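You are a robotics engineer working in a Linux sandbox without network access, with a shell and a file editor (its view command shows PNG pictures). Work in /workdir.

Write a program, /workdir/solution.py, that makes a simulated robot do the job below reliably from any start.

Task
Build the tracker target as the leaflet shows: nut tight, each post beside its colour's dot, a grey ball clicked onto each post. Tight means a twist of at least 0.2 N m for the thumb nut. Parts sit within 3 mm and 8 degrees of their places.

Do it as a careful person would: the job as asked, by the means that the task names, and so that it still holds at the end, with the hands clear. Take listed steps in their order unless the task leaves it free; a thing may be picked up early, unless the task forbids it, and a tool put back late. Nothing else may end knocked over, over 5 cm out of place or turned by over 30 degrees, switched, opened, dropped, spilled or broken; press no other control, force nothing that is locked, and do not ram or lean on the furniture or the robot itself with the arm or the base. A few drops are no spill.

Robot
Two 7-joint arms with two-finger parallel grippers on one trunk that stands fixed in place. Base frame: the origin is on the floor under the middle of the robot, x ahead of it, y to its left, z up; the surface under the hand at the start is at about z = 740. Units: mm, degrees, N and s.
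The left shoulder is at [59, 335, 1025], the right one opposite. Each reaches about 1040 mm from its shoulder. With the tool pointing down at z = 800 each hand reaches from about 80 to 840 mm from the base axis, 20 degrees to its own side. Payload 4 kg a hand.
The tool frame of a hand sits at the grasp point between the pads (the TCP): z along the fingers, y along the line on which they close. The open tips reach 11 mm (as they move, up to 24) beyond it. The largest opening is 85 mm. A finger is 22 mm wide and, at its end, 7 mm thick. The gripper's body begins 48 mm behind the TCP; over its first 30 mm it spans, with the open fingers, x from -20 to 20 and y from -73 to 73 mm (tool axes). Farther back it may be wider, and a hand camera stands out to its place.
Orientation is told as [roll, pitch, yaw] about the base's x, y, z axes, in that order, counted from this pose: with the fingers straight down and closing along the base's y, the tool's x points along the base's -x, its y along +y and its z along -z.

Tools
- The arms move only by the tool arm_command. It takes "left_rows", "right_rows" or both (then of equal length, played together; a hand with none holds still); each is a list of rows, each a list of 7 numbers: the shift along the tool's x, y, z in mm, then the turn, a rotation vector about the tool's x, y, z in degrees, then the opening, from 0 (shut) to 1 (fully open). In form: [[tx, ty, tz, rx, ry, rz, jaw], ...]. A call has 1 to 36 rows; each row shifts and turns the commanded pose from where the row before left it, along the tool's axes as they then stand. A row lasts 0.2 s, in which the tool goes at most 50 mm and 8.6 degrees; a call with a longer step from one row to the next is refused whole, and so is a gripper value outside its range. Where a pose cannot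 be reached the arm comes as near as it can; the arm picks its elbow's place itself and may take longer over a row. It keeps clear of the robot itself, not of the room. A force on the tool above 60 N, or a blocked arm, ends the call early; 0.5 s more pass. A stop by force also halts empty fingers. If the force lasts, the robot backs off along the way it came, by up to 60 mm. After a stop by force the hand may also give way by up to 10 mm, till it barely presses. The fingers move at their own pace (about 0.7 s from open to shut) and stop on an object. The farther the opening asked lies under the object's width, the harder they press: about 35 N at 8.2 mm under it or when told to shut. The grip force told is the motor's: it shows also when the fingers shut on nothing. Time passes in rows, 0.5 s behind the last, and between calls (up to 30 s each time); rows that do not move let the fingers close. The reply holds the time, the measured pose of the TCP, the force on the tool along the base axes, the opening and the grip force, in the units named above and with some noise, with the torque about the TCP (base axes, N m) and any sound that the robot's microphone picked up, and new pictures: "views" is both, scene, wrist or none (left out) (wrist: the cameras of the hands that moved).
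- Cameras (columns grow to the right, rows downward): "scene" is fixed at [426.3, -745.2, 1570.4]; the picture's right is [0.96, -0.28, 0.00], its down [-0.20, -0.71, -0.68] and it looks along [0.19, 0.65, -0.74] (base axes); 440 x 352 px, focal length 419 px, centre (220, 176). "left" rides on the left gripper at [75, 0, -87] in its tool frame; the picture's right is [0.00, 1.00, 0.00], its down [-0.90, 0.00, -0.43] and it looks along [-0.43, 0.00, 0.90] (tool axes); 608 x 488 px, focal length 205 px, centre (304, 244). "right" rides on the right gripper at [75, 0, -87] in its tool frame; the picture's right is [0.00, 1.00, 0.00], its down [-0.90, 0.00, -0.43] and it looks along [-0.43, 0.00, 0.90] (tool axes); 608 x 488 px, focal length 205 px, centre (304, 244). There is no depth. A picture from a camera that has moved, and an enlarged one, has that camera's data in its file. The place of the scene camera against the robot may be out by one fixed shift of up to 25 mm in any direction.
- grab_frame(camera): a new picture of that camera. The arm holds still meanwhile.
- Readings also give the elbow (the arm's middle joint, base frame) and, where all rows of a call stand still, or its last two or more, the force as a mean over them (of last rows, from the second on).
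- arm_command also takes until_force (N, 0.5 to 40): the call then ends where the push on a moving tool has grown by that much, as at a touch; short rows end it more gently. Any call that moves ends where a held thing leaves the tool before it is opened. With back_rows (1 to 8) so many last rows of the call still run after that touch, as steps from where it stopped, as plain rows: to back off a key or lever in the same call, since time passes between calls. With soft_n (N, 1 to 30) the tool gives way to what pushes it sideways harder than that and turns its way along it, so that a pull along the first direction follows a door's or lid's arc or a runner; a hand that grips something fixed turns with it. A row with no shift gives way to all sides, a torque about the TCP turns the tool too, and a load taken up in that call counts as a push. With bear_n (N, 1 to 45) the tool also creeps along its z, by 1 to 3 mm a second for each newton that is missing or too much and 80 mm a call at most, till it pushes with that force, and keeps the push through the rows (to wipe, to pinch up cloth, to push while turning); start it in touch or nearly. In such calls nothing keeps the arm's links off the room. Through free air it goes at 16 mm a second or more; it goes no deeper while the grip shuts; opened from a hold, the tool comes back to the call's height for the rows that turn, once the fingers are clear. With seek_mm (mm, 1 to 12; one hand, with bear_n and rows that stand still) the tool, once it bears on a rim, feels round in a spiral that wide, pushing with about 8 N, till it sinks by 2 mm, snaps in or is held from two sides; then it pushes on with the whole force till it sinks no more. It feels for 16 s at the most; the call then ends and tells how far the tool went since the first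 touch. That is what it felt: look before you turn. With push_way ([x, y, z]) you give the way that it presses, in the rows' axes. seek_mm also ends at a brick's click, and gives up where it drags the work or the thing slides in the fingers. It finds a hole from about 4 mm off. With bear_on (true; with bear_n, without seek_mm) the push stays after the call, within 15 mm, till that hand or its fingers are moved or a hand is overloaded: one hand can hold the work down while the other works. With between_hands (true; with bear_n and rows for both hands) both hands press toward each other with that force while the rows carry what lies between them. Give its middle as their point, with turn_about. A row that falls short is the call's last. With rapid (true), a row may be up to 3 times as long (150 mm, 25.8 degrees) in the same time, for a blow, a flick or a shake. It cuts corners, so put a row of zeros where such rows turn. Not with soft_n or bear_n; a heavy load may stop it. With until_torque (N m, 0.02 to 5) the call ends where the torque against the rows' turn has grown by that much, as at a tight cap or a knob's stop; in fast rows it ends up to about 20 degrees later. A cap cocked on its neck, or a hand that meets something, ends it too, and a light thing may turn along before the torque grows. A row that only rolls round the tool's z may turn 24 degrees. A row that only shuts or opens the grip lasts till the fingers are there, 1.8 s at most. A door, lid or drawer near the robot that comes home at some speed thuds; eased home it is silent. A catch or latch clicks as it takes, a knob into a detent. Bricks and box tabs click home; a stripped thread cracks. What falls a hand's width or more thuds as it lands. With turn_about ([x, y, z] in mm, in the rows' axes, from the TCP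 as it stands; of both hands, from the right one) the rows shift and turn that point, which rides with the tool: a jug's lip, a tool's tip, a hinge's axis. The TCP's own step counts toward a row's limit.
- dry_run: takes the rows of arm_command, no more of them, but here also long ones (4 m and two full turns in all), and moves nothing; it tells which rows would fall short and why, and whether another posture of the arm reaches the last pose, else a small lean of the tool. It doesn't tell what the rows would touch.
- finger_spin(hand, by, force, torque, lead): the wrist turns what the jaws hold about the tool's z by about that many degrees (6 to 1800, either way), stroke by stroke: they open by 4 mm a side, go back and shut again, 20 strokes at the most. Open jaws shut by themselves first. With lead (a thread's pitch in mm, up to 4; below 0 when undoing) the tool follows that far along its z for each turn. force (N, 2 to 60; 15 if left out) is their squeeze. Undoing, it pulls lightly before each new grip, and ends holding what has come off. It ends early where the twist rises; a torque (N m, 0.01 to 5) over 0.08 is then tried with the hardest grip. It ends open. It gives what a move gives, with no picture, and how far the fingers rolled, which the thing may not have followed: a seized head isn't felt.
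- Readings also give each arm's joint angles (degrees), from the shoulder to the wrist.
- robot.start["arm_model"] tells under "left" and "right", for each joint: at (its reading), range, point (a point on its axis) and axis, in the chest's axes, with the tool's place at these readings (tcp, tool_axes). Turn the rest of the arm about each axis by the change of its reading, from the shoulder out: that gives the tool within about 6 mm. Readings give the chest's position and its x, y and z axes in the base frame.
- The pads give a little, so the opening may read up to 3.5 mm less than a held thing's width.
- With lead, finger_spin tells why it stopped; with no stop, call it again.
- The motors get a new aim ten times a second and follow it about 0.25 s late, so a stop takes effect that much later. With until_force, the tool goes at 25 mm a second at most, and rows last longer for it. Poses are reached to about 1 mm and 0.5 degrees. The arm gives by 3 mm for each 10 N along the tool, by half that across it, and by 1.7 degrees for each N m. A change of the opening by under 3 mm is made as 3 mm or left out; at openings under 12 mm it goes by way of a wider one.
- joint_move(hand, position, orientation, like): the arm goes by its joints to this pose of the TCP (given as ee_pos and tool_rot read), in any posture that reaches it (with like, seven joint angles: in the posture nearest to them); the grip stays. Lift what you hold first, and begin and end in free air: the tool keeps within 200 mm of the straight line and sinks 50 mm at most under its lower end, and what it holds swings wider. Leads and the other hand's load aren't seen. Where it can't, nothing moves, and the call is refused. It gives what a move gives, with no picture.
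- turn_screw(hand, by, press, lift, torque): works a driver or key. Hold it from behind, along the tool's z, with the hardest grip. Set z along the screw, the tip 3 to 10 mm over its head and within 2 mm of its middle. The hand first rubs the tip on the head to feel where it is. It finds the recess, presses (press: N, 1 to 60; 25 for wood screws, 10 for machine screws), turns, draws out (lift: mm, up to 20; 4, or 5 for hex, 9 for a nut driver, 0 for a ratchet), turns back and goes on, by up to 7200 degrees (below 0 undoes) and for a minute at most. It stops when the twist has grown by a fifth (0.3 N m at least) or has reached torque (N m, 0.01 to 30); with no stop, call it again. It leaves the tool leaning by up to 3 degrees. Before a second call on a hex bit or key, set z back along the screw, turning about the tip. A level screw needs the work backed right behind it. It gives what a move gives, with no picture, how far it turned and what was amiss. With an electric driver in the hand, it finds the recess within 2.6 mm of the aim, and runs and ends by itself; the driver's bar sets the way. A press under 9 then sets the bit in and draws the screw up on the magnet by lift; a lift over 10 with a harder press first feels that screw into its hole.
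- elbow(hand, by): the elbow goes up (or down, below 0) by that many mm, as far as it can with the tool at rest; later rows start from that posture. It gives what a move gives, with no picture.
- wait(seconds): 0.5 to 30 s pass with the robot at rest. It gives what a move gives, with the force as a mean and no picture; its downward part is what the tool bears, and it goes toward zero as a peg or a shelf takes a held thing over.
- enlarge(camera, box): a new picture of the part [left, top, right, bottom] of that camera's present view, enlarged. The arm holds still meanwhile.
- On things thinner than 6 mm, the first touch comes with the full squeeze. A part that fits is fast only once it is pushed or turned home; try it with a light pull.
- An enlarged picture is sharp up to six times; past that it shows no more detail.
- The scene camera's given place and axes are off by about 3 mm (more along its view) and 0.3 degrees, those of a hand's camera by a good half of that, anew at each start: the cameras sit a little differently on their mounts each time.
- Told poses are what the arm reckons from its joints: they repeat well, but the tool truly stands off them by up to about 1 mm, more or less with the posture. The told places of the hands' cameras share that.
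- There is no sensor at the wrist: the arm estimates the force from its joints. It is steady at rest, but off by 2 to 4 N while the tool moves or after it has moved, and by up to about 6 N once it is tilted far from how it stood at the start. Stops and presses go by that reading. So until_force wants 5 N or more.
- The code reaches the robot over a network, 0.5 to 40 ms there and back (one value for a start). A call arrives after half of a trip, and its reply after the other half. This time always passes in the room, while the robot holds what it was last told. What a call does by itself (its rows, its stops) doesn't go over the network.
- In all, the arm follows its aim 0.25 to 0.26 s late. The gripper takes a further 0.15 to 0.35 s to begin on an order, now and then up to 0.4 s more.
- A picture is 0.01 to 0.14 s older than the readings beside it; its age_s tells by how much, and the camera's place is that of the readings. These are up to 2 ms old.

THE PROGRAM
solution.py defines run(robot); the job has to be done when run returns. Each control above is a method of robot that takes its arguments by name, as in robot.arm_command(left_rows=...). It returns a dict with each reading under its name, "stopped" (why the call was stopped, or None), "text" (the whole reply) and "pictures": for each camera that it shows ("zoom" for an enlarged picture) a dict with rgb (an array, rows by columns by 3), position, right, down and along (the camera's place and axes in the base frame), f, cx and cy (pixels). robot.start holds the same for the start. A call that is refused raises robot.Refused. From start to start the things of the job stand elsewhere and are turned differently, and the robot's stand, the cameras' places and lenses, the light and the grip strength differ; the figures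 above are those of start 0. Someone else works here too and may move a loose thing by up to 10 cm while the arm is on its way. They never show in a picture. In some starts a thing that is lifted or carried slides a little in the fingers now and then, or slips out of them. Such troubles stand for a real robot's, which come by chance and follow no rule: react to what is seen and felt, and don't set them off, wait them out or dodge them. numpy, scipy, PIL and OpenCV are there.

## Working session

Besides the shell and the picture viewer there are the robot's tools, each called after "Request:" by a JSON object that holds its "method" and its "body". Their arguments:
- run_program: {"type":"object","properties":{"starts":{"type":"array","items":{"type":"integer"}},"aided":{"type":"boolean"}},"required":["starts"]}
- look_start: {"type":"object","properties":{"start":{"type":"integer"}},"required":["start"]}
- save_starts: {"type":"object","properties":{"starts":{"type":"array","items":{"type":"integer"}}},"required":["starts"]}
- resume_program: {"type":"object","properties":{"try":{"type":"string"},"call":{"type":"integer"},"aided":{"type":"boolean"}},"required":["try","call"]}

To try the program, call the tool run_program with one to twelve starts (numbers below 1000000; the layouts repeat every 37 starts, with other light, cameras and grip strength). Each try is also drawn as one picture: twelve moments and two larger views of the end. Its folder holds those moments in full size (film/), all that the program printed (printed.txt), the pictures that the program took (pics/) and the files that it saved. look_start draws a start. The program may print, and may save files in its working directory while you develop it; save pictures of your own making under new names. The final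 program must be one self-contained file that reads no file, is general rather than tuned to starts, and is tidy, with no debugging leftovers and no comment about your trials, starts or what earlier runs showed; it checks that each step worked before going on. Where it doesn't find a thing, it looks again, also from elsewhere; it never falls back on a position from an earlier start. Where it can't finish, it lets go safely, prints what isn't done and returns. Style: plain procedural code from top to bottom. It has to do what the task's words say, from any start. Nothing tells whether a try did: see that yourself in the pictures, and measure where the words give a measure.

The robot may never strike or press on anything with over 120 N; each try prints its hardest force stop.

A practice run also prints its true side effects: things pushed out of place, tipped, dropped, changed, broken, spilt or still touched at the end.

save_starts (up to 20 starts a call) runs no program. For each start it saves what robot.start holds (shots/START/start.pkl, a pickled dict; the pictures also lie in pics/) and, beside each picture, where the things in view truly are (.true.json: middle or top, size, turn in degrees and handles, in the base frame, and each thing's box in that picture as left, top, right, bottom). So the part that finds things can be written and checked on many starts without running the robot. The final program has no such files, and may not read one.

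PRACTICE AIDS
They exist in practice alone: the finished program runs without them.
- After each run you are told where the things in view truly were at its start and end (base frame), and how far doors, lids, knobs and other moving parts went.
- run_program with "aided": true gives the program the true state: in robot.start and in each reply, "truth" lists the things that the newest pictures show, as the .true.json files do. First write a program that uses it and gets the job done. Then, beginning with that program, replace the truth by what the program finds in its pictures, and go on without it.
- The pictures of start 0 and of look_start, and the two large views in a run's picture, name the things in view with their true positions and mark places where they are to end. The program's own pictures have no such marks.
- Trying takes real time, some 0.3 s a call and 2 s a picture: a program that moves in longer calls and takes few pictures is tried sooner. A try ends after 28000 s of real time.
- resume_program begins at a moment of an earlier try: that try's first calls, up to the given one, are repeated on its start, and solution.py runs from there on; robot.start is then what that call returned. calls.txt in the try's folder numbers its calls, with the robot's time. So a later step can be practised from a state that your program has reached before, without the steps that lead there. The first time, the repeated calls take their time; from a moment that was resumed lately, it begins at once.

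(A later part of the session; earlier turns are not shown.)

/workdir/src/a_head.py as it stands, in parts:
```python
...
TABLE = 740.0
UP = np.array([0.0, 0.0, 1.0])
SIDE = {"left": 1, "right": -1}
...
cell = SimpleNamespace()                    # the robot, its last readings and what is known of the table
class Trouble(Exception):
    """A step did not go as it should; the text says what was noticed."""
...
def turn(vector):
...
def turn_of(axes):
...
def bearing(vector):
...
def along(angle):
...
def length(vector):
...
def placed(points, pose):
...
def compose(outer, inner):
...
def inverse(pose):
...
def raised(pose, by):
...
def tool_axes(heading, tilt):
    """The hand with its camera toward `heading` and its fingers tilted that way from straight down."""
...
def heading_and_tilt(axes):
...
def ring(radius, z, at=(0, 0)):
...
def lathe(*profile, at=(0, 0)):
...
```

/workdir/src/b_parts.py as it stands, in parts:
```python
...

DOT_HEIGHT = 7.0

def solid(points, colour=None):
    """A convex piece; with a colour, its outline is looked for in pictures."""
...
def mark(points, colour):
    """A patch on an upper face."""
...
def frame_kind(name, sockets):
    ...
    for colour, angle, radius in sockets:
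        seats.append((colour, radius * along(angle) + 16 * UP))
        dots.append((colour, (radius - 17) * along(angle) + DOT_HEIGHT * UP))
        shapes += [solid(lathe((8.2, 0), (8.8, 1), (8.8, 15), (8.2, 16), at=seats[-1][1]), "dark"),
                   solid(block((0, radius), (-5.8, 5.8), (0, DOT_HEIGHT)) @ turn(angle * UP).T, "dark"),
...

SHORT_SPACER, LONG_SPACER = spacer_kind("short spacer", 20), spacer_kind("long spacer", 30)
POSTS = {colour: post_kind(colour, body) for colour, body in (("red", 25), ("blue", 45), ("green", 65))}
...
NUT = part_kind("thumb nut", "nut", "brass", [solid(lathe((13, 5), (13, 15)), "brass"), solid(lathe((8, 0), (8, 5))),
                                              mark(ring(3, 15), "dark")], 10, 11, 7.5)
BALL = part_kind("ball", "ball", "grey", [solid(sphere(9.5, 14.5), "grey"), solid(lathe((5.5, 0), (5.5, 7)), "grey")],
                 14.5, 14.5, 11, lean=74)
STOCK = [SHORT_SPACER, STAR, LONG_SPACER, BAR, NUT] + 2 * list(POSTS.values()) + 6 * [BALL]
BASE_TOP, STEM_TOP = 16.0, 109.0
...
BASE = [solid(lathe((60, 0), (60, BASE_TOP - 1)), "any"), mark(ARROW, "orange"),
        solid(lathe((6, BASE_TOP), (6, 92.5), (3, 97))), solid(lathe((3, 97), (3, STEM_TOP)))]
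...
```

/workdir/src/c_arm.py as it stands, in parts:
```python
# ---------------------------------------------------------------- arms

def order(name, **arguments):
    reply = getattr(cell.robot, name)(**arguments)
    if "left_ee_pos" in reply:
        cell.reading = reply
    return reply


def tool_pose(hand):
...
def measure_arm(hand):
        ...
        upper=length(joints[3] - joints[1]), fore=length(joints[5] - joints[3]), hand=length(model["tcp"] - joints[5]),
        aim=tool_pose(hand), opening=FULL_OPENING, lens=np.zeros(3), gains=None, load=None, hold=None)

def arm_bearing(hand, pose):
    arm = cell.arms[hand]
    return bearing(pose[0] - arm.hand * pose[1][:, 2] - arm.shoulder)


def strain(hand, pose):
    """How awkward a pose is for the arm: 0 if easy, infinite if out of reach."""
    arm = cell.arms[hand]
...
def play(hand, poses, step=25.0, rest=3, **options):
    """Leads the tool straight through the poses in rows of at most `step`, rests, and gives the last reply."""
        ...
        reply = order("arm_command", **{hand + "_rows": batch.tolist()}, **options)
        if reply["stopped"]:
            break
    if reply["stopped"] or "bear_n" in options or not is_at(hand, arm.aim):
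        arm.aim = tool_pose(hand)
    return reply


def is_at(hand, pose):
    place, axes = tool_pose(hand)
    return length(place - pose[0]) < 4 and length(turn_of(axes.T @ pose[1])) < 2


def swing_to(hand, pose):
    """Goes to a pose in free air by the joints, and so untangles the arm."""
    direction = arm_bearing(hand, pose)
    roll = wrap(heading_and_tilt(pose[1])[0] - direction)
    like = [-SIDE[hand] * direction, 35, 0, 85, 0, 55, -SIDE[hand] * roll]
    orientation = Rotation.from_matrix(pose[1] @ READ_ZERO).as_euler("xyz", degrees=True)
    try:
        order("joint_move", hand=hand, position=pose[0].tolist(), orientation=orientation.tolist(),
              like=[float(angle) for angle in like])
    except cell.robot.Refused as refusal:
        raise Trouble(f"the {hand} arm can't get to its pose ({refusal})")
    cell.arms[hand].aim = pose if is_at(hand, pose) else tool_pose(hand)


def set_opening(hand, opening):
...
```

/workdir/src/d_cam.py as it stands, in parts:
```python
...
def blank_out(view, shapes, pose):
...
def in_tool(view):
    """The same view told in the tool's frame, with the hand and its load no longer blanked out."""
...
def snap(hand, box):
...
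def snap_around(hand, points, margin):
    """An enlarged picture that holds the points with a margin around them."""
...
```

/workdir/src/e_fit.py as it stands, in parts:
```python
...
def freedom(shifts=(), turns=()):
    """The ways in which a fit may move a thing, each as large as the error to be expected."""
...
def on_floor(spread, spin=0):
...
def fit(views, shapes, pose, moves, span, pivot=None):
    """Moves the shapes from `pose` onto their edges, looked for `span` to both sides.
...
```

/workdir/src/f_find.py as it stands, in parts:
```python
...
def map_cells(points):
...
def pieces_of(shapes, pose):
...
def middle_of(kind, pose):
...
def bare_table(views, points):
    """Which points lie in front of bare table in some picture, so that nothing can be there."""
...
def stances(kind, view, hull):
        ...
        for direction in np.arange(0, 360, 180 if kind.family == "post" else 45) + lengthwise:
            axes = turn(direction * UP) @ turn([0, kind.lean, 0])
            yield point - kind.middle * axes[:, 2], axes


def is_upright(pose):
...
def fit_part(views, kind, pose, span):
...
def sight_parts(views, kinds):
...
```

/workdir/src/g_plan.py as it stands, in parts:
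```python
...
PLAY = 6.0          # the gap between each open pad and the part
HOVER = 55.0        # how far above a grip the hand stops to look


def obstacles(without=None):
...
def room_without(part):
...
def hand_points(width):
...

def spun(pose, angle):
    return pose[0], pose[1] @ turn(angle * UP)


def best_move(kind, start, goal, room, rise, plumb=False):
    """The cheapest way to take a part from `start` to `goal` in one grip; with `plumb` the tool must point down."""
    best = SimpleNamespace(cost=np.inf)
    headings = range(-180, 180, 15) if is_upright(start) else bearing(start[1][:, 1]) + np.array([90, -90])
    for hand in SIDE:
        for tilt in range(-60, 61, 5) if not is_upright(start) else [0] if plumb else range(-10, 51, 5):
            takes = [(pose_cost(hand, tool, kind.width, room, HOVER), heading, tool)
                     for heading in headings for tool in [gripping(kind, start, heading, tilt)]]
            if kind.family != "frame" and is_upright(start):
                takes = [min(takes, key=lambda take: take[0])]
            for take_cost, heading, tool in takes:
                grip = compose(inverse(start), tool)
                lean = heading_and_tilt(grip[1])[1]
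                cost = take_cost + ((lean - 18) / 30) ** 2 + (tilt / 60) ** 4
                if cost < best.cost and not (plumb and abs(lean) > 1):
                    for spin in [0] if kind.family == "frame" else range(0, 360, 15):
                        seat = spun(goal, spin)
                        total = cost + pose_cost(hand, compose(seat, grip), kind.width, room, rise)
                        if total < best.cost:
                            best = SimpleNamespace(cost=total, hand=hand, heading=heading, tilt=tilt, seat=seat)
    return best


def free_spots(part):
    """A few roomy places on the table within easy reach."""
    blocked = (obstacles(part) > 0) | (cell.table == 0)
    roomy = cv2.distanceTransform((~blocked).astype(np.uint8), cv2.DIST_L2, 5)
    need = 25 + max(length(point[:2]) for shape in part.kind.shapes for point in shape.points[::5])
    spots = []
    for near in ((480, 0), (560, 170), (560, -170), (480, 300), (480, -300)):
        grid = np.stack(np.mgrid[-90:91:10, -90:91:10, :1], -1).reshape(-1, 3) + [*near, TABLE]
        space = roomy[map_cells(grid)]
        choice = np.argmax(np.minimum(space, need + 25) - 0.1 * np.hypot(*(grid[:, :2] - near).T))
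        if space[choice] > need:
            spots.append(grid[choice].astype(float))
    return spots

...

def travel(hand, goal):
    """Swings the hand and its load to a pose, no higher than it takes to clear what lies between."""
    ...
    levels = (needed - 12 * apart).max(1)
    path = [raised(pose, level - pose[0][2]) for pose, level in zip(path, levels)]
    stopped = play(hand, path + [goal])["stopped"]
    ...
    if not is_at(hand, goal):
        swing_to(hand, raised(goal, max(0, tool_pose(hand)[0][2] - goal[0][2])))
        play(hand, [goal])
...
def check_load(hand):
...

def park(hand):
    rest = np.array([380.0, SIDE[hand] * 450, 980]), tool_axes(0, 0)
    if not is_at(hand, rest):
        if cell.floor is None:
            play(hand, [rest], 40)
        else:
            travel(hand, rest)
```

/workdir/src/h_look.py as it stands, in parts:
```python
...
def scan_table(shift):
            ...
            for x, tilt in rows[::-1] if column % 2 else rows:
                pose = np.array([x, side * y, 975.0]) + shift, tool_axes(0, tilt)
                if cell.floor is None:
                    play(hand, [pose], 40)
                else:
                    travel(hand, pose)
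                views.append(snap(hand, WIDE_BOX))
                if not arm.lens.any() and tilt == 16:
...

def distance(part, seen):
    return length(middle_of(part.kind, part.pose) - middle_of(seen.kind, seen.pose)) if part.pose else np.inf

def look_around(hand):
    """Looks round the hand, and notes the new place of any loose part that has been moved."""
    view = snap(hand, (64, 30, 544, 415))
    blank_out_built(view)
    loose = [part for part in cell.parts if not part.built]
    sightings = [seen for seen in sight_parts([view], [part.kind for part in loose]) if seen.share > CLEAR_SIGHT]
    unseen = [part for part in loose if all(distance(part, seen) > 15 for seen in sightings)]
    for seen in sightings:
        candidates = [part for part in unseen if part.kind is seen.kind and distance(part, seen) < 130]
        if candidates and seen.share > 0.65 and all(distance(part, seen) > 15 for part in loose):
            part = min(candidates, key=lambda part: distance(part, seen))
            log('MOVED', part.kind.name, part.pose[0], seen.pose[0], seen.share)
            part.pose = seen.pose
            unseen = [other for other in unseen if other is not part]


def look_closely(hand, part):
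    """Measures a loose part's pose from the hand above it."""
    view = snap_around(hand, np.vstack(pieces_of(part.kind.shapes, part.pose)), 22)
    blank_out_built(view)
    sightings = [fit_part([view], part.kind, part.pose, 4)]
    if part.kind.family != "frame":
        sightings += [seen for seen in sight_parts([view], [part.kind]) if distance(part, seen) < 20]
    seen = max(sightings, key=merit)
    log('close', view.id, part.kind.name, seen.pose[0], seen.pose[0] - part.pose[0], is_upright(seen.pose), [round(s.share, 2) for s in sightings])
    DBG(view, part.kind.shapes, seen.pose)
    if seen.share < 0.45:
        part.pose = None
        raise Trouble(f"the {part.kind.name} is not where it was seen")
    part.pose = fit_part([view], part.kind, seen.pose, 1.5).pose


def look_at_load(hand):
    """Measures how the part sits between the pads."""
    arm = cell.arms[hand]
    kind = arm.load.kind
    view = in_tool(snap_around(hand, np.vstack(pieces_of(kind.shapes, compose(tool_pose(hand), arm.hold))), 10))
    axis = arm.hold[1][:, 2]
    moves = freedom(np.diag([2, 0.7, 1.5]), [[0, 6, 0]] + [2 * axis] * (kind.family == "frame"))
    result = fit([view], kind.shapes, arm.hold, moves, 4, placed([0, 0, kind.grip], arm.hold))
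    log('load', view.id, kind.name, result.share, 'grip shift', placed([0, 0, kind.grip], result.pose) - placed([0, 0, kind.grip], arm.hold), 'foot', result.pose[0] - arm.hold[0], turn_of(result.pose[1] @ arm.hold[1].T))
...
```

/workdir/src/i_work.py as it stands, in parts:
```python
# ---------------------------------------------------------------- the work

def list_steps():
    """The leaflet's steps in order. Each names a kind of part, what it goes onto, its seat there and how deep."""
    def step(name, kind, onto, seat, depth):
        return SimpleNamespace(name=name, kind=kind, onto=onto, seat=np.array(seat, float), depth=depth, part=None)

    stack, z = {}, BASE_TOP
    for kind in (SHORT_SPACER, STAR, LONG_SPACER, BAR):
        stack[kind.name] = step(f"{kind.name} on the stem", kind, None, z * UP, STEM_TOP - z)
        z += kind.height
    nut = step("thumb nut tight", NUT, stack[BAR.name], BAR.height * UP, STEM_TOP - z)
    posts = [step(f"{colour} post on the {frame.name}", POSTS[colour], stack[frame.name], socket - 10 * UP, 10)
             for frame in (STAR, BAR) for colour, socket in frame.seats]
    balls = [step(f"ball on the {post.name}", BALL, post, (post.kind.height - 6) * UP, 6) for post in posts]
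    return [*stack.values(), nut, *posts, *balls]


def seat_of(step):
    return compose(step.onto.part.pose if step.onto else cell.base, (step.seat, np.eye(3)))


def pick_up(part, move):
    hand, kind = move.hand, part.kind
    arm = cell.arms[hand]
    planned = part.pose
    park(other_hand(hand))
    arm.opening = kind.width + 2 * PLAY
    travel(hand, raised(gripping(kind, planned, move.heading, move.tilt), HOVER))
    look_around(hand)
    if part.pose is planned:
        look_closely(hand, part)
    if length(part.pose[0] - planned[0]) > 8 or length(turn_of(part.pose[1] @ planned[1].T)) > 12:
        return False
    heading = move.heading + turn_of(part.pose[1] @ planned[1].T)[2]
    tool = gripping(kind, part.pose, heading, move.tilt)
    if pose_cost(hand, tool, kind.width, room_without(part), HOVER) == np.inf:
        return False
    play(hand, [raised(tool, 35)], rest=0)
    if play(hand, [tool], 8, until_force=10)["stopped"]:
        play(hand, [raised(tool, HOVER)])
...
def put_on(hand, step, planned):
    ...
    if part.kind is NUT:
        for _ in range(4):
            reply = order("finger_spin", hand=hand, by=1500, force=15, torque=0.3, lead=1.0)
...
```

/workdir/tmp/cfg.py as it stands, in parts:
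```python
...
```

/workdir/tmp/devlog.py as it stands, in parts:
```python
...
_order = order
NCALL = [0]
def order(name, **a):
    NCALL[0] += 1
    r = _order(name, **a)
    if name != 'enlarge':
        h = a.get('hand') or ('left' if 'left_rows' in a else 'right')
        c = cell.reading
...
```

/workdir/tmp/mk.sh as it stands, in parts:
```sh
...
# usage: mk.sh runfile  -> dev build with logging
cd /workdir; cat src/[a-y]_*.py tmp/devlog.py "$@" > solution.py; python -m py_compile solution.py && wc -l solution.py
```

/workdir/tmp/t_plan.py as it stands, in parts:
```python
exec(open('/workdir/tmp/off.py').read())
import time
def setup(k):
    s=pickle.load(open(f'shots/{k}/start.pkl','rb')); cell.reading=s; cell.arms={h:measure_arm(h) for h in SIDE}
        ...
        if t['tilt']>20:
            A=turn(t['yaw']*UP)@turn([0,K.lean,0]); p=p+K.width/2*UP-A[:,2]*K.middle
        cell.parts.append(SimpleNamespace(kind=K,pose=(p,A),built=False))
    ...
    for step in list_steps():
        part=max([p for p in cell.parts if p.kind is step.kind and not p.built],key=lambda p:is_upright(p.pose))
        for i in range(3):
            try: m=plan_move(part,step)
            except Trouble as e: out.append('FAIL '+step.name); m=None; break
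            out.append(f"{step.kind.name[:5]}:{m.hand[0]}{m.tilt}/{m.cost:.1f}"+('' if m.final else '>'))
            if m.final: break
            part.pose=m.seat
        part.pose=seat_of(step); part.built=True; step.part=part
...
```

View /workdir/tmp/a.png

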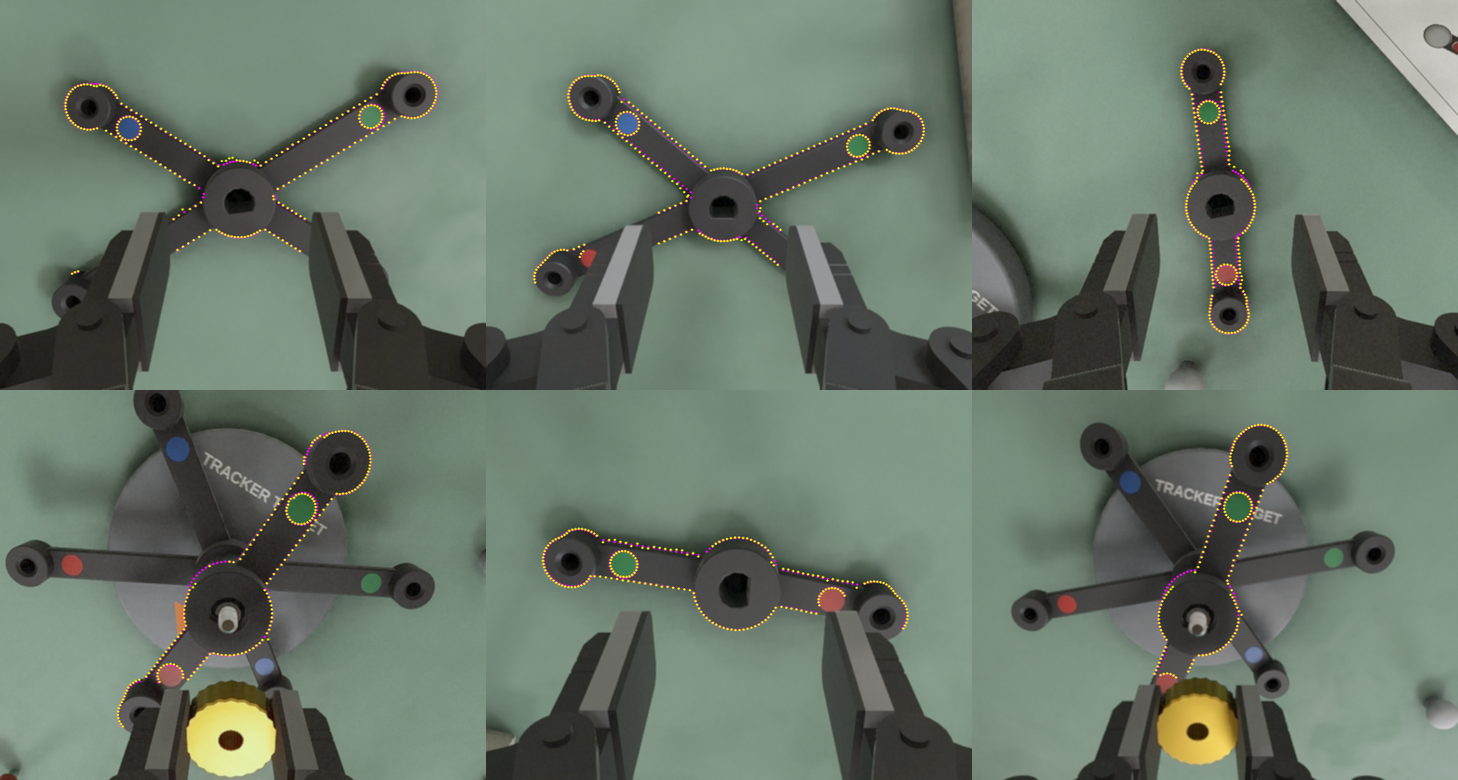

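```bash
cd /workdir && cp -r src tmp/src_012 && python - <<'E'
import re
def sub(f,a,b):
    s=open(f).read(); assert s.count(a)==1,(f,a,s.count(a)); open(f,'w').write(s.replace(a,b))
f='src/b_parts.py'
sub(f,'seats.append((colour, radius * along(angle) + 16 * UP))','seats.append((colour, radius * along(angle) + SOCKET_HEIGHT * UP))')
sub(f,'solid(lathe((8.2, 0), (8.8, 1), (8.8, 15), (8.2, 16), at=seats[-1][1]), "dark")','solid(lathe((8.5, 0), (8.9, 1), (8.9, SOCKET_HEIGHT - 0.5), (8.5, SOCKET_HEIGHT), at=seats[-1][1]), "dark")')
sub(f,'DOT_HEIGHT = 7.0','DOT_HEIGHT, SOCKET_HEIGHT = 7.0, 14.0')
f='src/c_arm.py'
sub(f,'''    reply = getattr(cell.robot, name)(**arguments)
''','''    try:
        reply = getattr(cell.robot, name)(**arguments)
    except cell.robot.Refused as refusal:
        raise Trouble(f"{name} was refused ({refusal})") from None
''')
sub(f,'''    try:
        order("joint_move", hand=hand, position=pose[0].tolist(), orientation=orientation.tolist(),
              like=[float(angle) for angle in like])
    except cell.robot.Refused as refusal:
        raise Trouble(f"the {hand} arm can't get to its pose ({refusal})")
''','''    order("joint_move", hand=hand, position=pose[0].tolist(), orientation=orientation.tolist(),
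          like=[float(angle) for angle in like])
''')
sub(f,'''        if reply["stopped"]:
            break
    if reply["stopped"] or "bear_n" in options or not is_at(hand, arm.aim):
        arm.aim = tool_pose(hand)
    return reply
''','''        if reply["stopped"]:
            arm.aim = tool_pose(hand)
            break
    return reply


def settle(hand, pose):
    """Nudges the tool till it reads plumb over or at the pose; a single move leaves it about 1 mm off."""
    for _ in range(4):
        if length((tool_pose(hand)[0] - pose[0])[:2]) < 0.5:
            break
        cell.arms[hand].aim = tool_pose(hand)
        play(hand, [pose], rest=2)


def feel_down(hand, by, force, step=2.0):
    """Lowers the tool by so much and by what the arm gives, till it feels the force."""
    return play(hand, [raised(cell.arms[hand].aim, -by - GIVE * force)], step, rest=0, until_force=force)
''')
sub(f,'load=None, hold=None)','load=None, hold=None,\n        origin=None)')
sub(f,'# ---------------------------------------------------------------- arms\n','# ---------------------------------------------------------------- arms\n\nGIVE = 1.5          # mm by which the arm may give for each N\n\n')
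f='src/f_find.py'
sub(f,'''            axes = turn(direction * UP) @ turn([0, kind.lean, 0])
            yield point - kind.middle * axes[:, 2], axes
''','''            yield lying(kind, point, direction)


def lying(kind, middle, direction):
    axes = turn(direction * UP) @ turn([0, kind.lean, 0])
    return middle - kind.middle * axes[:, 2], axes
''')
s=open('src/g_plan.py').read()
a=s.index('def spun('); b=s.index('def travel(')
s=s[:a]+'''def spun(pose, angle):
    return pose[0], turn(angle * UP) @ pose[1]


def best_move(kind, start, goal, room, rise, plumb=False):
    """The cheapest way to take a part from `start` to `goal` in one grip; with `plumb` the tool must point down."""
    best = SimpleNamespace(cost=np.inf)
    if is_upright(start):
        headings, tilts = range(-180, 180, 15), (0, 2, 4) if plumb else range(-10, 51, 5)
    else:
        headings, tilts = bearing(start[1][:, 1]) + np.array([90, -90]), range(-60, 61, 5)
    spins = range(0, 360, 15) if kind.family != "frame" and is_upright(goal) else [0]
    for hand in SIDE:
        for tilt in tilts:
            takes = [(pose_cost(hand, tool, kind.width, room, HOVER), heading, tool)
                     for heading in headings for tool in [gripping(kind, start, heading, tilt)]]
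            if kind.family != "frame" and is_upright(start):
                takes = [min(takes, key=lambda take: take[0])]
            for take_cost, heading, tool in takes:
                grip = compose(inverse(start), tool)
                lean = heading_and_tilt(goal[1] @ grip[1])[1]
                cost = take_cost + (tilt / 60) ** 4 + ((lean / 3) ** 2 if plumb else ((lean - 6) / 30) ** 2)
                for spin in spins if cost < best.cost else []:
                    seat = spun(goal, spin)
                    total = cost + pose_cost(hand, compose(seat, grip), kind.width, room, rise)
                    if total < best.cost:
                        best = SimpleNamespace(cost=total, hand=hand, heading=heading, tilt=tilt, goal=seat)
    return best


def free_spots(part):
    """A few roomy places on the table within easy reach."""
    blocked = (obstacles(part) > 0) | (cell.table == 0)
    roomy = cv2.distanceTransform((~blocked).astype(np.uint8), cv2.DIST_L2, 5)
    need = 25 + max(length(point[:2]) for shape in part.kind.shapes for point in shape.points[::5])
    spots = []
    for near in ((480, 0), (560, 170), (560, -170), (480, 300), (480, -300)):
        grid = np.stack(np.mgrid[-90:91:10, -90:91:10, :1], -1).reshape(-1, 3) + [*near, TABLE]
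        space = roomy[map_cells(grid)]
        choice = np.argmax(np.minimum(space, need + 25) - 0.1 * np.hypot(*(grid[:, :2] - near).T))
        if space[choice] > need:
            spots.append(grid[choice].astype(float))
    return spots


def stopovers(part, upright):
    """Poses in which the part could stand, or lie, on a free spot to be gripped anew."""
    kind = part.kind
    yaws = [0] if upright and kind.family != "frame" else range(0, 360, 30)
    return [(spot, turn(yaw * UP)) if upright else lying(kind, spot + kind.width / 2 * UP, yaw)
            for spot in free_spots(part) for yaw in yaws]


def cheapest(moves):
    return min(moves, key=lambda move: move.cost, default=SimpleNamespace(cost=np.inf))


def plan_move(part, step):
    """The next move for a part: to its seat, or to a free spot first if no single grip serves well.

    A ball or the nut that lies on its side is first stood up on the table.
    """
    kind, room = part.kind, room_without(part)
    to_seat = is_upright(part.pose) or kind not in (BALL, NUT)
    goals = [seat_of(step)] if to_seat else stopovers(part, True)

    def onward(start):
        return cheapest(best_move(kind, start, goal, room, step.depth + 15, to_seat and kind is NUT) for goal in goals)

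    best = onward(part.pose)
    best.final = to_seat
    for between in stopovers(part, is_upright(part.pose)) if best.cost > EASY else []:
        first = best_move(kind, part.pose, between, room, HOVER)
        first.cost, first.final = first.cost + 2, False
        if first.cost < best.cost:
            first.cost += onward(between).cost
            best = cheapest([best, first])
    best.part = part
    return best


def choose_move(step):
    """Plans for one loose part of the step's kind after the other, till one is easy to get at."""
    found = [part for part in cell.parts if part.kind is step.kind and not part.built and part.pose]
    if not found:
        raise Trouble(f"no {step.kind.name} is to be seen")
    moves = []
    for part in sorted(found, key=lambda part: not is_upright(part.pose)):
        moves.append(plan_move(part, step))
        if moves[-1].cost < EASY:
            break
    if cheapest(moves).cost == np.inf:
        raise Trouble(f"neither hand can get at the {step.kind.name}")
    return cheapest(moves)


def within_reach(hand, pose):
    """The pose, drawn in level toward the shoulder if the arm would be stretched out."""
    arm = cell.arms[hand]
    wrist = pose[0] - arm.hand * pose[1][:, 2] - arm.shoulder
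    most = np.sqrt(max((arm.upper + arm.fore - 8) ** 2 - wrist[2] ** 2, 0))
    return pose[0] - max(0, length(wrist[:2]) - most) * along(bearing(wrist)), pose[1]


'''+s[b:]
s=s.replace('path = [raised(pose, level - pose[0][2]) for pose, level in zip(path, levels)]','path = [within_reach(hand, raised(pose, level - pose[0][2])) for pose, level in zip(path, levels)]')
s=s.replace('HOVER = 55.0        # how far above a grip the hand stops to look\n','HOVER = 55.0        # how far above a grip the hand stops to look\nEASY = 4.0          # the cost up to which a move is taken without looking for a better one\n')
s=s.replace('''        swing_to(hand, raised(goal, max(0, tool_pose(hand)[0][2] - goal[0][2])))''','''        swing_to(hand, within_reach(hand, raised(goal, max(0, tool_pose(hand)[0][2] - goal[0][2]))))''')
s=s.replace('''def park(hand):
    rest = np.array([380.0, SIDE[hand] * 450, 980]), tool_axes(0, 0)
    if not is_at(hand, rest):
        if cell.floor is None:
            play(hand, [rest], 40)
        else:
            travel(hand, rest)
''','''def rest_pose(hand):
    return np.array([330.0, SIDE[hand] * 480, 980]), tool_axes(0, 0)


def park(hand):
    if not is_at(hand, rest_pose(hand)):
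        travel(hand, rest_pose(hand))
''')
s=s.replace('''    arm = cell.arms[hand]
    ends = []
''','''    arm = cell.arms[hand]
    if cell.floor is None:
        play(hand, [goal], 40)
        return
    ends = []
''')
open('src/g_plan.py','w').write(s)

s=open('src/h_look.py').read()
s=s.replace('''                pose = np.array([x, side * y, 975.0]) + shift, tool_axes(0, tilt)
                if cell.floor is None:
                    play(hand, [pose], 40)
                else:
                    travel(hand, pose)
''','''                travel(hand, (np.array([x, side * y, 975.0]) + shift, tool_axes(0, tilt)))
''')
a=s.index('def distance(')
s=s[:a]+'''def look_around(hand):
    """Makes sure that bare table doesn't show where a loose part should be."""
    view = snap(hand, (64, 30, 544, 415))
    for part in cell.parts:
        if part.pose and not part.built:
            middles = np.array([piece.mean(0) for piece in pieces_of(part.kind.shapes, part.pose)])
            if bare_table([view], middles).mean() > 0.6 and fit_part([view], part.kind, part.pose, 3).share < 0.3:
                raise Trouble(f"the {part.kind.name} has left its place")


def look_closely(hand, part):
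    """Measures a loose part's pose from the hand above it."""
    kind = part.kind
    view = snap_around(hand, np.vstack(pieces_of(kind.shapes, part.pose)), 22)
    blank_out_built(view)
    sightings = [fit_part([view], kind, part.pose, 4)]
    if kind.family != "frame":
        sightings += [seen for seen in sight_parts([view], [kind])
                      if length(middle_of(kind, seen.pose) - middle_of(kind, part.pose)) < 20]
    seen = max(sightings, key=merit)
    log('close', view.id, kind.name, seen.pose[0], seen.pose[0] - part.pose[0], is_upright(seen.pose), np.array([s.share for s in sightings]))
    DBG(view, kind.shapes, seen.pose)
    if seen.share < 0.4:
        raise Trouble(f"the {kind.name} is not where it was seen")
    part.pose = fit_part([view], kind, seen.pose, 1.5).pose


def load_pose(hand):
    return compose(tool_pose(hand), cell.arms[hand].hold)


def look_at_load(hand):
    """Measures how the part sits between the pads; where it has slid, with wider bounds."""
    arm = cell.arms[hand]
    kind = arm.load.kind
    view = in_tool(snap_around(hand, np.vstack(pieces_of(kind.shapes, load_pose(hand))), 12))
    shapes = [shape if shape.flat else solid(shape.points, "any") for shape in kind.shapes]
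    plumb, grip = UP @ tool_pose(hand)[1], placed([0, 0, kind.grip], arm.hold)
    shifts = np.array([1.5 * np.cross([0, 1, 0], plumb), [0, 0.7, 0], 0.6 * plumb])
    turns = np.array([[0, 2, 0], 1.5 * plumb * (kind.family == "frame")])
    near, far = (fit([view], shapes, arm.hold, freedom(shifts * size, turns * size), 3 * size, grip) for size in (1, 3))
    result = far if far.share > near.share + 0.1 else near
    log('load', view.id, kind.name, near.share, far.share, *[x for r in (near, far) for x in ('|', tool_pose(hand)[1] @ (placed([0, 0, kind.grip], r.pose) - grip), turn_of(r.pose[1] @ arm.hold[1].T)[1])])
    DBG(view, shapes, result.pose)
    if result.share < 0.3:
        raise Trouble(f"the {kind.name} doesn't sit in the fingers as it should")
    arm.hold = result.pose


def measure(hand, shapes, pose, moves, pivot):
    """Fits a piece of the target in a new picture, leaving out what is built above it."""
    view = snap_around(hand, np.vstack(pieces_of(shapes, pose)), 12)
    for part in cell.parts:
        if part.built and part.pose[0][2] > pose[0][2] + 1:
            blank_out(view, part.kind.shapes, part.pose)
    result = fit([view], shapes, pose, moves, 3, pivot)
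    log('measure', view.id, result.share, result.hits, result.pose[0] - pose[0], turn_of(result.pose[1] @ pose[1].T))
    DBG(view, shapes, result.pose)
    return result


def look_at_seat(hand, step):
    """The step's seat as it is seen from where the hand is now."""
    seat = seat_of(step)
    if step.onto is None:
        shapes, pose, moves = BASE, cell.base, on_floor(1.5, 0.5)
    else:
        shapes, pose, moves = step.onto.kind.shapes, step.onto.part.pose, on_floor(1.5, 1.5 * (step.kind is NUT))
    if step.kind.family == "post":
        first = 1 + 3 * int(np.argmin([length(socket - step.seat) for _, socket in step.onto.kind.seats]))
        shapes = shapes[first:first + 3] + [mark(ring(3.2, SOCKET_HEIGHT - 1.7, step.seat), "dark")]
    if step.kind is BALL:
        moves = freedom(1.5 * np.eye(3)[:2], np.eye(3)[:2])
    result = measure(hand, shapes, pose, moves, seat[0])
    if result.share < 0.3:
        raise Trouble(f"the seat for the {step.kind.name} is not to be seen")
    return placed(step.seat, result.pose), seat[1]


def find_on_seat(hand, step):
    """The pose of the step's part on its seat, or None; looks from where the hand is, then from other sides."""
    seat = seat_of(step)
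    for shift in (None, (-70, 30, 0), (-70, -30, 0)):
        if shift:
            travel(hand, (np.array([*seat[0][:2], 965]) + shift, tool_axes(0, 12)))
        result = measure(hand, step.kind.shapes, seat, on_floor(1.5, 1.5 * (step.kind.family == "frame")), seat[0])
        if result.share > 0.4 and length(result.pose[0] - seat[0]) < 3:
            return result.pose
    return None


'''
open('src/h_look.py','w').write(s)
open('src/i_work.py','w').write('''# ---------------------------------------------------------------- the work

# For each family: the force to lower it with, and the height above its seat under which it has gone on.
FEEL = {"spacer": (12, 5), "frame": (14, 5), "nut": (7, 8), "post": (7, 6), "ball": (7, 3.5)}
# The aims for putting a part on: mm ahead and aside of the seat as seen, and degrees for the star and the bar.
AIMS = ((0, 0, 0), (0, 0, 0), (1.3, 0, 3), (-1.3, 0, -3), (0, 1.2, 6), (0, -1.2, -6))
NUT_TORQUE = 0.35


def list_steps():
    """The leaflet's steps in order. Each names a kind of part, what it goes onto, its seat there and how deep."""
    def step(name, kind, onto, seat, depth):
        return SimpleNamespace(name=name, kind=kind, onto=onto, seat=np.array(seat, float), depth=depth, part=None)

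    stack, z = {}, BASE_TOP
    for kind in (SHORT_SPACER, STAR, LONG_SPACER, BAR):
        stack[kind.name] = step(f"{kind.name} on the stem", kind, None, z * UP, STEM_TOP - z)
        z += kind.height
    nut = step("thumb nut tight", NUT, stack[BAR.name], BAR.height * UP, STEM_TOP - z)
    posts = [step(f"{colour} post on the {frame.name}", POSTS[colour], stack[frame.name], socket - 10 * UP, 10)
             for frame in (STAR, BAR) for colour, socket in frame.seats]
    balls = [step(f"ball on the {post.name}", BALL, post, (post.kind.height - 6) * UP, 6) for post in posts]
    return [*stack.values(), nut, *posts, *balls]


def seat_of(step):
    return compose(step.onto.part.pose if step.onto else cell.base, (step.seat, np.eye(3)))


def pick_up(move):
    """Takes the part as planned; gives False, with nothing touched, if a close look calls for a new plan."""
    hand, part, kind = move.hand, move.part, move.part.kind
    arm, planned = cell.arms[hand], part.pose
    park(other_hand(hand))
    arm.opening = kind.width + 2 * PLAY
    travel(hand, raised(gripping(kind, planned, move.heading, move.tilt), HOVER))
    look_around(hand)
    look_closely(hand, part)
    turned = turn_of(part.pose[1] @ planned[1].T)
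    tool = gripping(kind, part.pose, move.heading + turned[2], move.tilt)
    if length(part.pose[0] - planned[0]) > 8 or length(turned) > 12 or np.isinf(
            pose_cost(hand, tool, kind.width, room_without(part), HOVER)):
        return False
    play(hand, [raised(tool, 30)], rest=2)
    settle(hand, raised(tool, 30))
    if play(hand, [tool], 5, until_force=8)["stopped"]:
        play(hand, [raised(tool, HOVER)])
        raise Trouble(f"the fingers met something on their way to the {kind.name}")
    width = set_opening(hand, 0)
    if not -5 < width - kind.width < 2:
        let_go(hand, kind)
        raise Trouble(f"the fingers closed to {width} mm instead of on the {kind.name}")
    arm.load, arm.hold, arm.origin, part.pose = part, compose(inverse(tool_pose(hand)), part.pose), part.pose, None
    arm.hold[0][1] -= placed([0, 0, kind.grip], arm.hold)[1]
    play(hand, [raised(tool, 14)], 4, rest=0)
    play(hand, [raised(tool, HOVER)], 12)
    check_load(hand)
    look_at_load(hand)
    return True


def holding_at(hand, pose):
    """The tool's pose that puts its load at `pose`."""
    return compose(pose, inverse(cell.arms[hand].hold))


def let_go(hand, kind):
    arm = cell.arms[hand]
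    arm.load = None
    set_opening(hand, kind.width + 2 * PLAY)
    play(hand, [raised(arm.aim, 20)], 7, rest=0)
    play(hand, [within_reach(hand, raised(arm.aim, HOVER - 20))], 12)


def set_down(hand, pose):
    part = cell.arms[hand].load
    travel(hand, holding_at(hand, raised(pose, 25)))
    play(hand, [holding_at(hand, raised(pose, 14))], rest=2)
    settle(hand, holding_at(hand, raised(pose, 14)))
    feel_down(hand, 18, 5)
    check_load(hand)
    part.pose = pose
    let_go(hand, part.kind)


def hover_near(hand, step, seat):
    """Brings the load near its seat, held back where there is room so that the camera sees past it."""
    part = cell.arms[hand].load
    room = room_without(part)
    for back, up in ((18, 14), (9, 26), (0, 40), (0, 14)):
        place, axes = holding_at(hand, raised(seat, step.depth + up))
        tool = place - back * along(heading_and_tilt(axes)[0]), axes
        if pose_cost(hand, tool, part.kind.width, room, 0) < np.inf:
            break
    travel(hand, tool)


def clicks_on(hand):
    """Pushes the ball home; tells whether it was heard to snap."""
    return any("snap" in feel_down(hand, 3, force)["text"] for force in (18, 26))


def bring_home(hand, step, spin):
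    """Lowers the load onto its seat, and looks and aims anew till it goes on."""
    arm, kind = cell.arms[hand], step.kind
    force, slack = FEEL[kind.family]
    for ahead, aside, yaw in AIMS:
        hover_near(hand, step, spun(seat_of(step), spin))
        look_at_load(hand)
        seat = spun(look_at_seat(hand, step), spin + yaw * (kind.family == "frame"))
        heading = heading_and_tilt(tool_pose(hand)[1])[0]
        tool = holding_at(hand, (seat[0] + ahead * along(heading) + aside * along(heading + 90), seat[1]))
        if np.isinf(pose_cost(hand, raised(tool, 3), kind.width, room_without(arm.load), step.depth)):
            raise Trouble(f"the {kind.name} has slid too far in the fingers")
        play(hand, [raised(tool, step.depth + 14)], 8, rest=0)
        play(hand, [raised(tool, step.depth + 3)], 4, rest=2)
        settle(hand, raised(tool, step.depth + 3))
        log('over', load_pose(hand)[0] - seat[0])
        feel_down(hand, step.depth + 6, force, 2 if step.depth < 15 else 4)
        check_load(hand)
        log('down', load_pose(hand)[0] - seat[0])
        if load_pose(hand)[0][2] - seat[0][2] < slack and (kind is not BALL or clicks_on(hand)):
            log('home', load_pose(hand)[0] - seat[0])
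            return
        play(hand, [raised(tool, step.depth + 14)], 5)
    raise Trouble(f"the {kind.name} doesn't go onto its seat")


def tighten(hand):
    """Spins the nut down its thread till the wrist feels the torque."""
    arm = cell.arms[hand]
    arm.load = None
    for _ in range(6):
        stopped = order("finger_spin", hand=hand, by=1500, force=15, torque=NUT_TORQUE, lead=0.75)["stopped"]
        if stopped:
            break
    arm.aim = tool_pose(hand)
    let_go(hand, NUT)
    if "torque" not in str(stopped):
        raise Trouble(f"the nut doesn't come tight ({stopped})")


def put_on(move, step):
    hand, part = move.hand, move.part
    bring_home(hand, step, turn_of(move.goal[1] @ seat_of(step)[1].T)[2])
    if part.kind is NUT:
        tighten(hand)
    else:
        let_go(hand, part.kind)
    part.pose, part.built = seat_of(step), True
    part.pose = find_on_seat(hand, step)
    if part.pose is None:
        part.built = False
        raise Trouble(f"the {part.kind.name} is not to be seen on its seat")
    step.part = part


def empty_hands():
    """Puts what a hand still holds back where it came from."""
    for hand, arm in cell.arms.items():
        if arm.load:
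            set_down(hand, arm.origin)


def do_step(step):
    """Works at one step, surveying the table anew after each trouble, till it is done or seems hopeless."""
    for _ in range(10):
        try:
            empty_hands()
            if cell.stale:
                survey()
            move = choose_move(step)
            log('PLAN', step.name, move.part.pose[0], move.hand, move.cost, move.heading, move.tilt, move.final, move.goal[0])
            if pick_up(move):
                if move.final:
                    put_on(move, step)
                    return True
                set_down(move.hand, move.goal)
        except Trouble as trouble:
            log('TROUBLE', trouble)
            print(f"{step.name}: {trouble}")
            cell.stale = True
    return False


def run(robot):
    cell.robot, cell.reading = robot, robot.start
    cell.arms = {hand: measure_arm(hand) for hand in SIDE}
    cell.parts = [SimpleNamespace(kind=kind, pose=None, built=False) for kind in STOCK]
    cell.floor, cell.surveys, cell.stale = None, 0, True
    for hand in SIDE:
        swing_to(hand, rest_pose(hand))
    for step in list_steps()[:LIMIT]:
        if not do_step(step):
            print("Not done:", step.name)
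            break
    empty_hands()
    for hand in SIDE:
        park(hand)
''')
s=open('tmp/t_plan.py').read()
s=s.replace("        part=max([p for p in cell.parts if p.kind is step.kind and not p.built],key=lambda p:is_upright(p.pose))\n","").replace("try: m=plan_move(part,step)","try: m=choose_move(step); part=m.part").replace("part.pose=m.seat","part.pose=m.goal").replace("range(3)","range(4)").replace("m=None; break","part=[p for p in cell.parts if p.kind is step.kind and not p.built][0]; break").replace("{step.kind.name[:5]}:","{step.kind.name[:2]}:").replace("            out.append(f","            if m.cost>1.5 or not m.final: out.append(f")
open('tmp/t_plan.py','w').write(s)
E
python tmp/t_plan.py 0 2 16 9 25 34 36
```

```text
0 [725. -95.] sh:l35/1.6 st:l30/2.4 ba:r20/2.6 th:r15/3.6> 2
2 [625. -45.] sh:r40/2.0 th:r15/2.1> FAIL ball on the green post on the bar 3
16 [575.  55.] sh:l35/2.0 FAIL red post on the bar 4
9 [625.   5.] sh:r35/1.8 FAIL ball on the green post on the bar 3
25 [575.   5.] sh:l40/1.8 FAIL ball on the green post on the bar 3
34 [ 575. -145.] sh:l35/3.0 FAIL ball on the green post on the bar 3
36 [625.   5.] sh:l35/1.8 FAIL ball on the green post on the bar 2
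```

```bash
cd /workdir && cat > tmp/t.py <<'E'
import sys; sys.argv=sys.argv[:1]
exec(open('tmp/t_plan.py').read())
for k in (9,16):
  setup(k)
  part=[p for p in cell.parts if not is_upright(p.pose)][0]; K=part.kind
  log(part.pose[0],part.pose[1][:,2]); room=room_without(part)
  for tilt in range(-60,61,15):
    o=[]
    for h in bearing(part.pose[1][:,1])+np.array([90,-90]):
        t=gripping(K,part.pose,h,tilt); P=placed(hand_points(K.width),t); g=compose(inverse(part.pose),t)
        o+=['|',round(h),P[:,2].min()-740,np.array([strain(a,t) for a in SIDE]),'lean',np.array(heading_and_tilt(g[1])).round(),placed(hand_points(K.width),g)[:,2].min()]
    log(tilt,*o)
E
python tmp/t.py
```

```text
[606.58, -160.86, 739.5] [-0.94, -0.22, 0.28]
-60 | 13 -32.59 [inf, inf] lean [180.0, -134.0] -267.76 | -167 -32.59 [7.37, inf] lean [0.0, 14.0] 5.73
-45 | 13 -4.5 [inf, inf] lean [180.0, -119.0] -203.32 | -167 -4.5 [5.17, inf] lean [0.0, 29.0] 4.06
-30 | 13 -4.49 [inf, inf] lean [180.0, -104.0] -127.3 | -167 -4.49 [3.0, inf] lean [0.0, 44.0] 2.84
-15 | 13 -4.49 [inf, 0.0] lean [180.0, -89.0] -84.17 | -167 -4.49 [1.43, inf] lean [0.0, 59.0] 2.97
0 | 13 -4.5 [inf, 0.0] lean [180.0, -74.0] -56.3 | -167 -4.5 [inf, inf] lean [0.0, 74.0] -15.93
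15 | 13 -4.49 [0.51, 0.0] lean [180.0, -59.0] -22.81 | -167 -4.49 [inf, inf] lean [0.0, 89.0] -42.17
30 | 13 -4.47 [1.55, 0.15] lean [180.0, -44.0] 2.84 | -167 -4.47 [inf, inf] lean [0.0, 104.0] -124.28
45 | 13 -4.5 [3.31, 0.26] lean [180.0, -29.0] 4.02 | -167 -4.5 [inf, inf] lean [0.0, 119.0] -203.32
60 | 13 -4.49 [5.43, 0.84] lean [180.0, -14.0] 5.73 | -167 -4.49 [inf, inf] lean [0.0, 134.0] -267.76
[538.5, 239.39, 744.0] [1.0, -0.02, 0.0]
-60 | 179 -28.33 [inf, 7.47] lean [180.0, -150.0] -304.61 | -1 -28.33 [inf, inf] lean [0.0, 30.0] 16.89
-45 | 179 -0.5 [inf, 5.28] lean [180.0, -135.0] -259.09 | -1 -0.5 [inf, inf] lean [0.0, 45.0] 14.01
-30 | 179 -0.49 [inf, 3.1] lean [180.0, -120.0] -194.27 | -1 -0.49 [0.02, inf] lean [0.0, 60.0] 11.9
-15 | 179 -0.49 [inf, 2.07] lean [180.0, -105.0] -114.56 | -1 -0.49 [0.01, inf] lean [0.0, 75.0] -10.06
0 | 179 -0.5 [inf, inf] lean [180.0, -90.0] -80.0 | -1 -0.5 [0.01, inf] lean [0.0, 90.0] -26.0
15 | 179 -0.49 [inf, inf] lean [180.0, -75.0] -50.63 | -1 -0.49 [0.02, 0.93] lean [0.0, 105.0] -114.44
30 | 179 -0.47 [inf, inf] lean [180.0, -60.0] -15.93 | -1 -0.47 [0.07, 1.22] lean [0.0, 120.0] -194.27
45 | 179 -0.5 [inf, inf] lean [180.0, -45.0] 14.01 | -1 -0.5 [1.07, 2.64] lean [0.0, 135.0] -259.09
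60 | 179 -0.49 [inf, inf] lean [180.0, -30.0] 16.87 | -1 -0.49 [inf, 4.38] lean [0.0, 150.0] -304.61
```

```bash
cd /workdir && python - <<'E'
s=open('tmp/t_plan.py').read()
s=s.replace("            A=turn(t['yaw']*UP)@turn([0,K.lean,0]); p=p+K.width/2*UP-A[:,2]*K.middle","            p,A=lying(K,np.array([*p[:2],740+K.width/2]),t['yaw']+FLIP)").replace("import time","import time\nFLIP=int(os.environ.get('FLIP',0))")
open('tmp/t_plan.py','w').write(s)
E
for f in 0 90 180 270; do FLIP=$f python tmp/t_plan.py 2 16 9 25 34 36; done; python tmp/t_plan.py $(seq 0 36) | grep -E "FAIL|>|/[3-9]"
```

```text
2 [625. -45.] sh:r40/2.0 th:r15/2.1> ba:r40/8.4> ba:l-40/1.9> 7
16 [575.  55.] sh:l35/2.0 re:l15/5.7> re:r-40/3.2 5
9 [625.   5.] sh:r35/1.8 ba:r45/2.0> 2
25 [575.   5.] sh:l40/1.8 ba:r0/4.0> ba:r-40/1.1> 16
34 [ 575. -145.] sh:l35/3.0 ba:r-40/3.4> 3
36 [625.   5.] sh:l35/1.8 ba:r5/3.1> ba:r-40/1.1> 13
2 [625. -45.] sh:r40/2.0 th:r15/2.1> FAIL ball on the green post on the bar 3
16 [575.  55.] sh:l35/2.0 re:l0/5.5> re:l-45/2.9 6
9 [625.   5.] sh:r35/1.8 ba:r-40/3.9> 2
25 [575.   5.] sh:l40/1.8 ba:r-40/1.3> 2
34 [ 575. -145.] sh:l35/3.0 ba:r10/3.6> ba:r55/1.4> 17
36 [625.   5.] sh:l35/1.8 ba:r0/3.9> ba:r-40/1.1> 25
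2 [625. -45.] sh:r40/2.0 th:r15/2.1> ba:r40/4.8> 5
16 [575.  55.] sh:l35/2.0 re:l10/5.9> re:r-45/3.8 9
9 [625.   5.] sh:r35/1.8 ba:r-25/2.6> 2
25 [575.   5.] sh:l40/1.8 ba:r-40/1.9> 2
34 [ 575. -145.] sh:l35/3.0 ba:r-40/3.1> 2
36 [625.   5.] sh:l35/1.8 ba:r50/2.4> 2
2 [625. -45.] sh:r40/2.0 th:r15/2.1> FAIL ball on the green post on the bar 4
16 [575.  55.] sh:l35/2.0 re:l0/5.3> re:l-45/2.9 6
9 [625.   5.] sh:r35/1.8 ba:r5/3.6> ba:r-40/1.1> 21
25 [575.   5.] sh:l40/1.8 ba:r0/4.5> ba:r40/2.4> 15
34 [ 575. -145.] sh:l35/3.0 ba:r-40/1.1> 2
36 [625.   5.] sh:l35/1.8 ba:r0/3.4> ba:r-40/1.1> 23
0 [725. -95.] sh:l35/1.6 st:l30/2.4 ba:r20/2.6 th:r15/3.6> 3
2 [625. -45.] sh:r40/2.0 th:r15/2.1> ba:r40/8.4> ba:l-40/1.9> 8
3 [ 575. -145.] sh:l35/3.2 2
9 [625.   5.] sh:r35/1.8 ba:r45/2.0> 2
11 [575.   5.] sh:l35/3.0 3
13 [ 675. -145.] sh:r35/1.8 st:l25/3.3> 9
15 [625. -95.] sh:r35/2.5 st:l15/1.7 th:r15/2.1> 3
16 [575.  55.] sh:l35/2.0 re:l15/5.7> re:r-40/3.2 6
21 [675. -45.] sh:l40/1.8 st:l15/2.6> th:r25/6.7> 10
25 [575.   5.] sh:l40/1.8 ba:r0/4.0> ba:r-40/1.1> 18
26 [675. -95.] sh:r35/2.1 st:l20/3.0> 8
29 [625.  55.] sh:l35/1.9 st:l20/3.1> 6
32 [625.   5.] sh:l5/3.8> sh:r35/1.8 th:l10/3.2> 5
34 [ 575. -145.] sh:l35/3.0 ba:r-40/3.4> 3
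36 [625.   5.] sh:l35/1.8 ba:r5/3.1> ba:r-40/1.1> 17
```

```bash
cd /workdir && python - <<'E'
s=open('tmp/devlog.py').read()
s=s.replace("    r = _order(name, **a)\n","    r = _order(name, **a)\n    if r.get('truth'): TRUTH[NCALL[0]] = r['truth']; pickle.dump(TRUTH, open('truth.pkl', 'wb'))\n").replace("NCALL = [0]\n","NCALL = [0]\nTRUTH = {}\n")
open('tmp/devlog.py','w').write(s)
E
tmp/mk.sh tmp/cfg.py
```

```text
1308 solution.py
```

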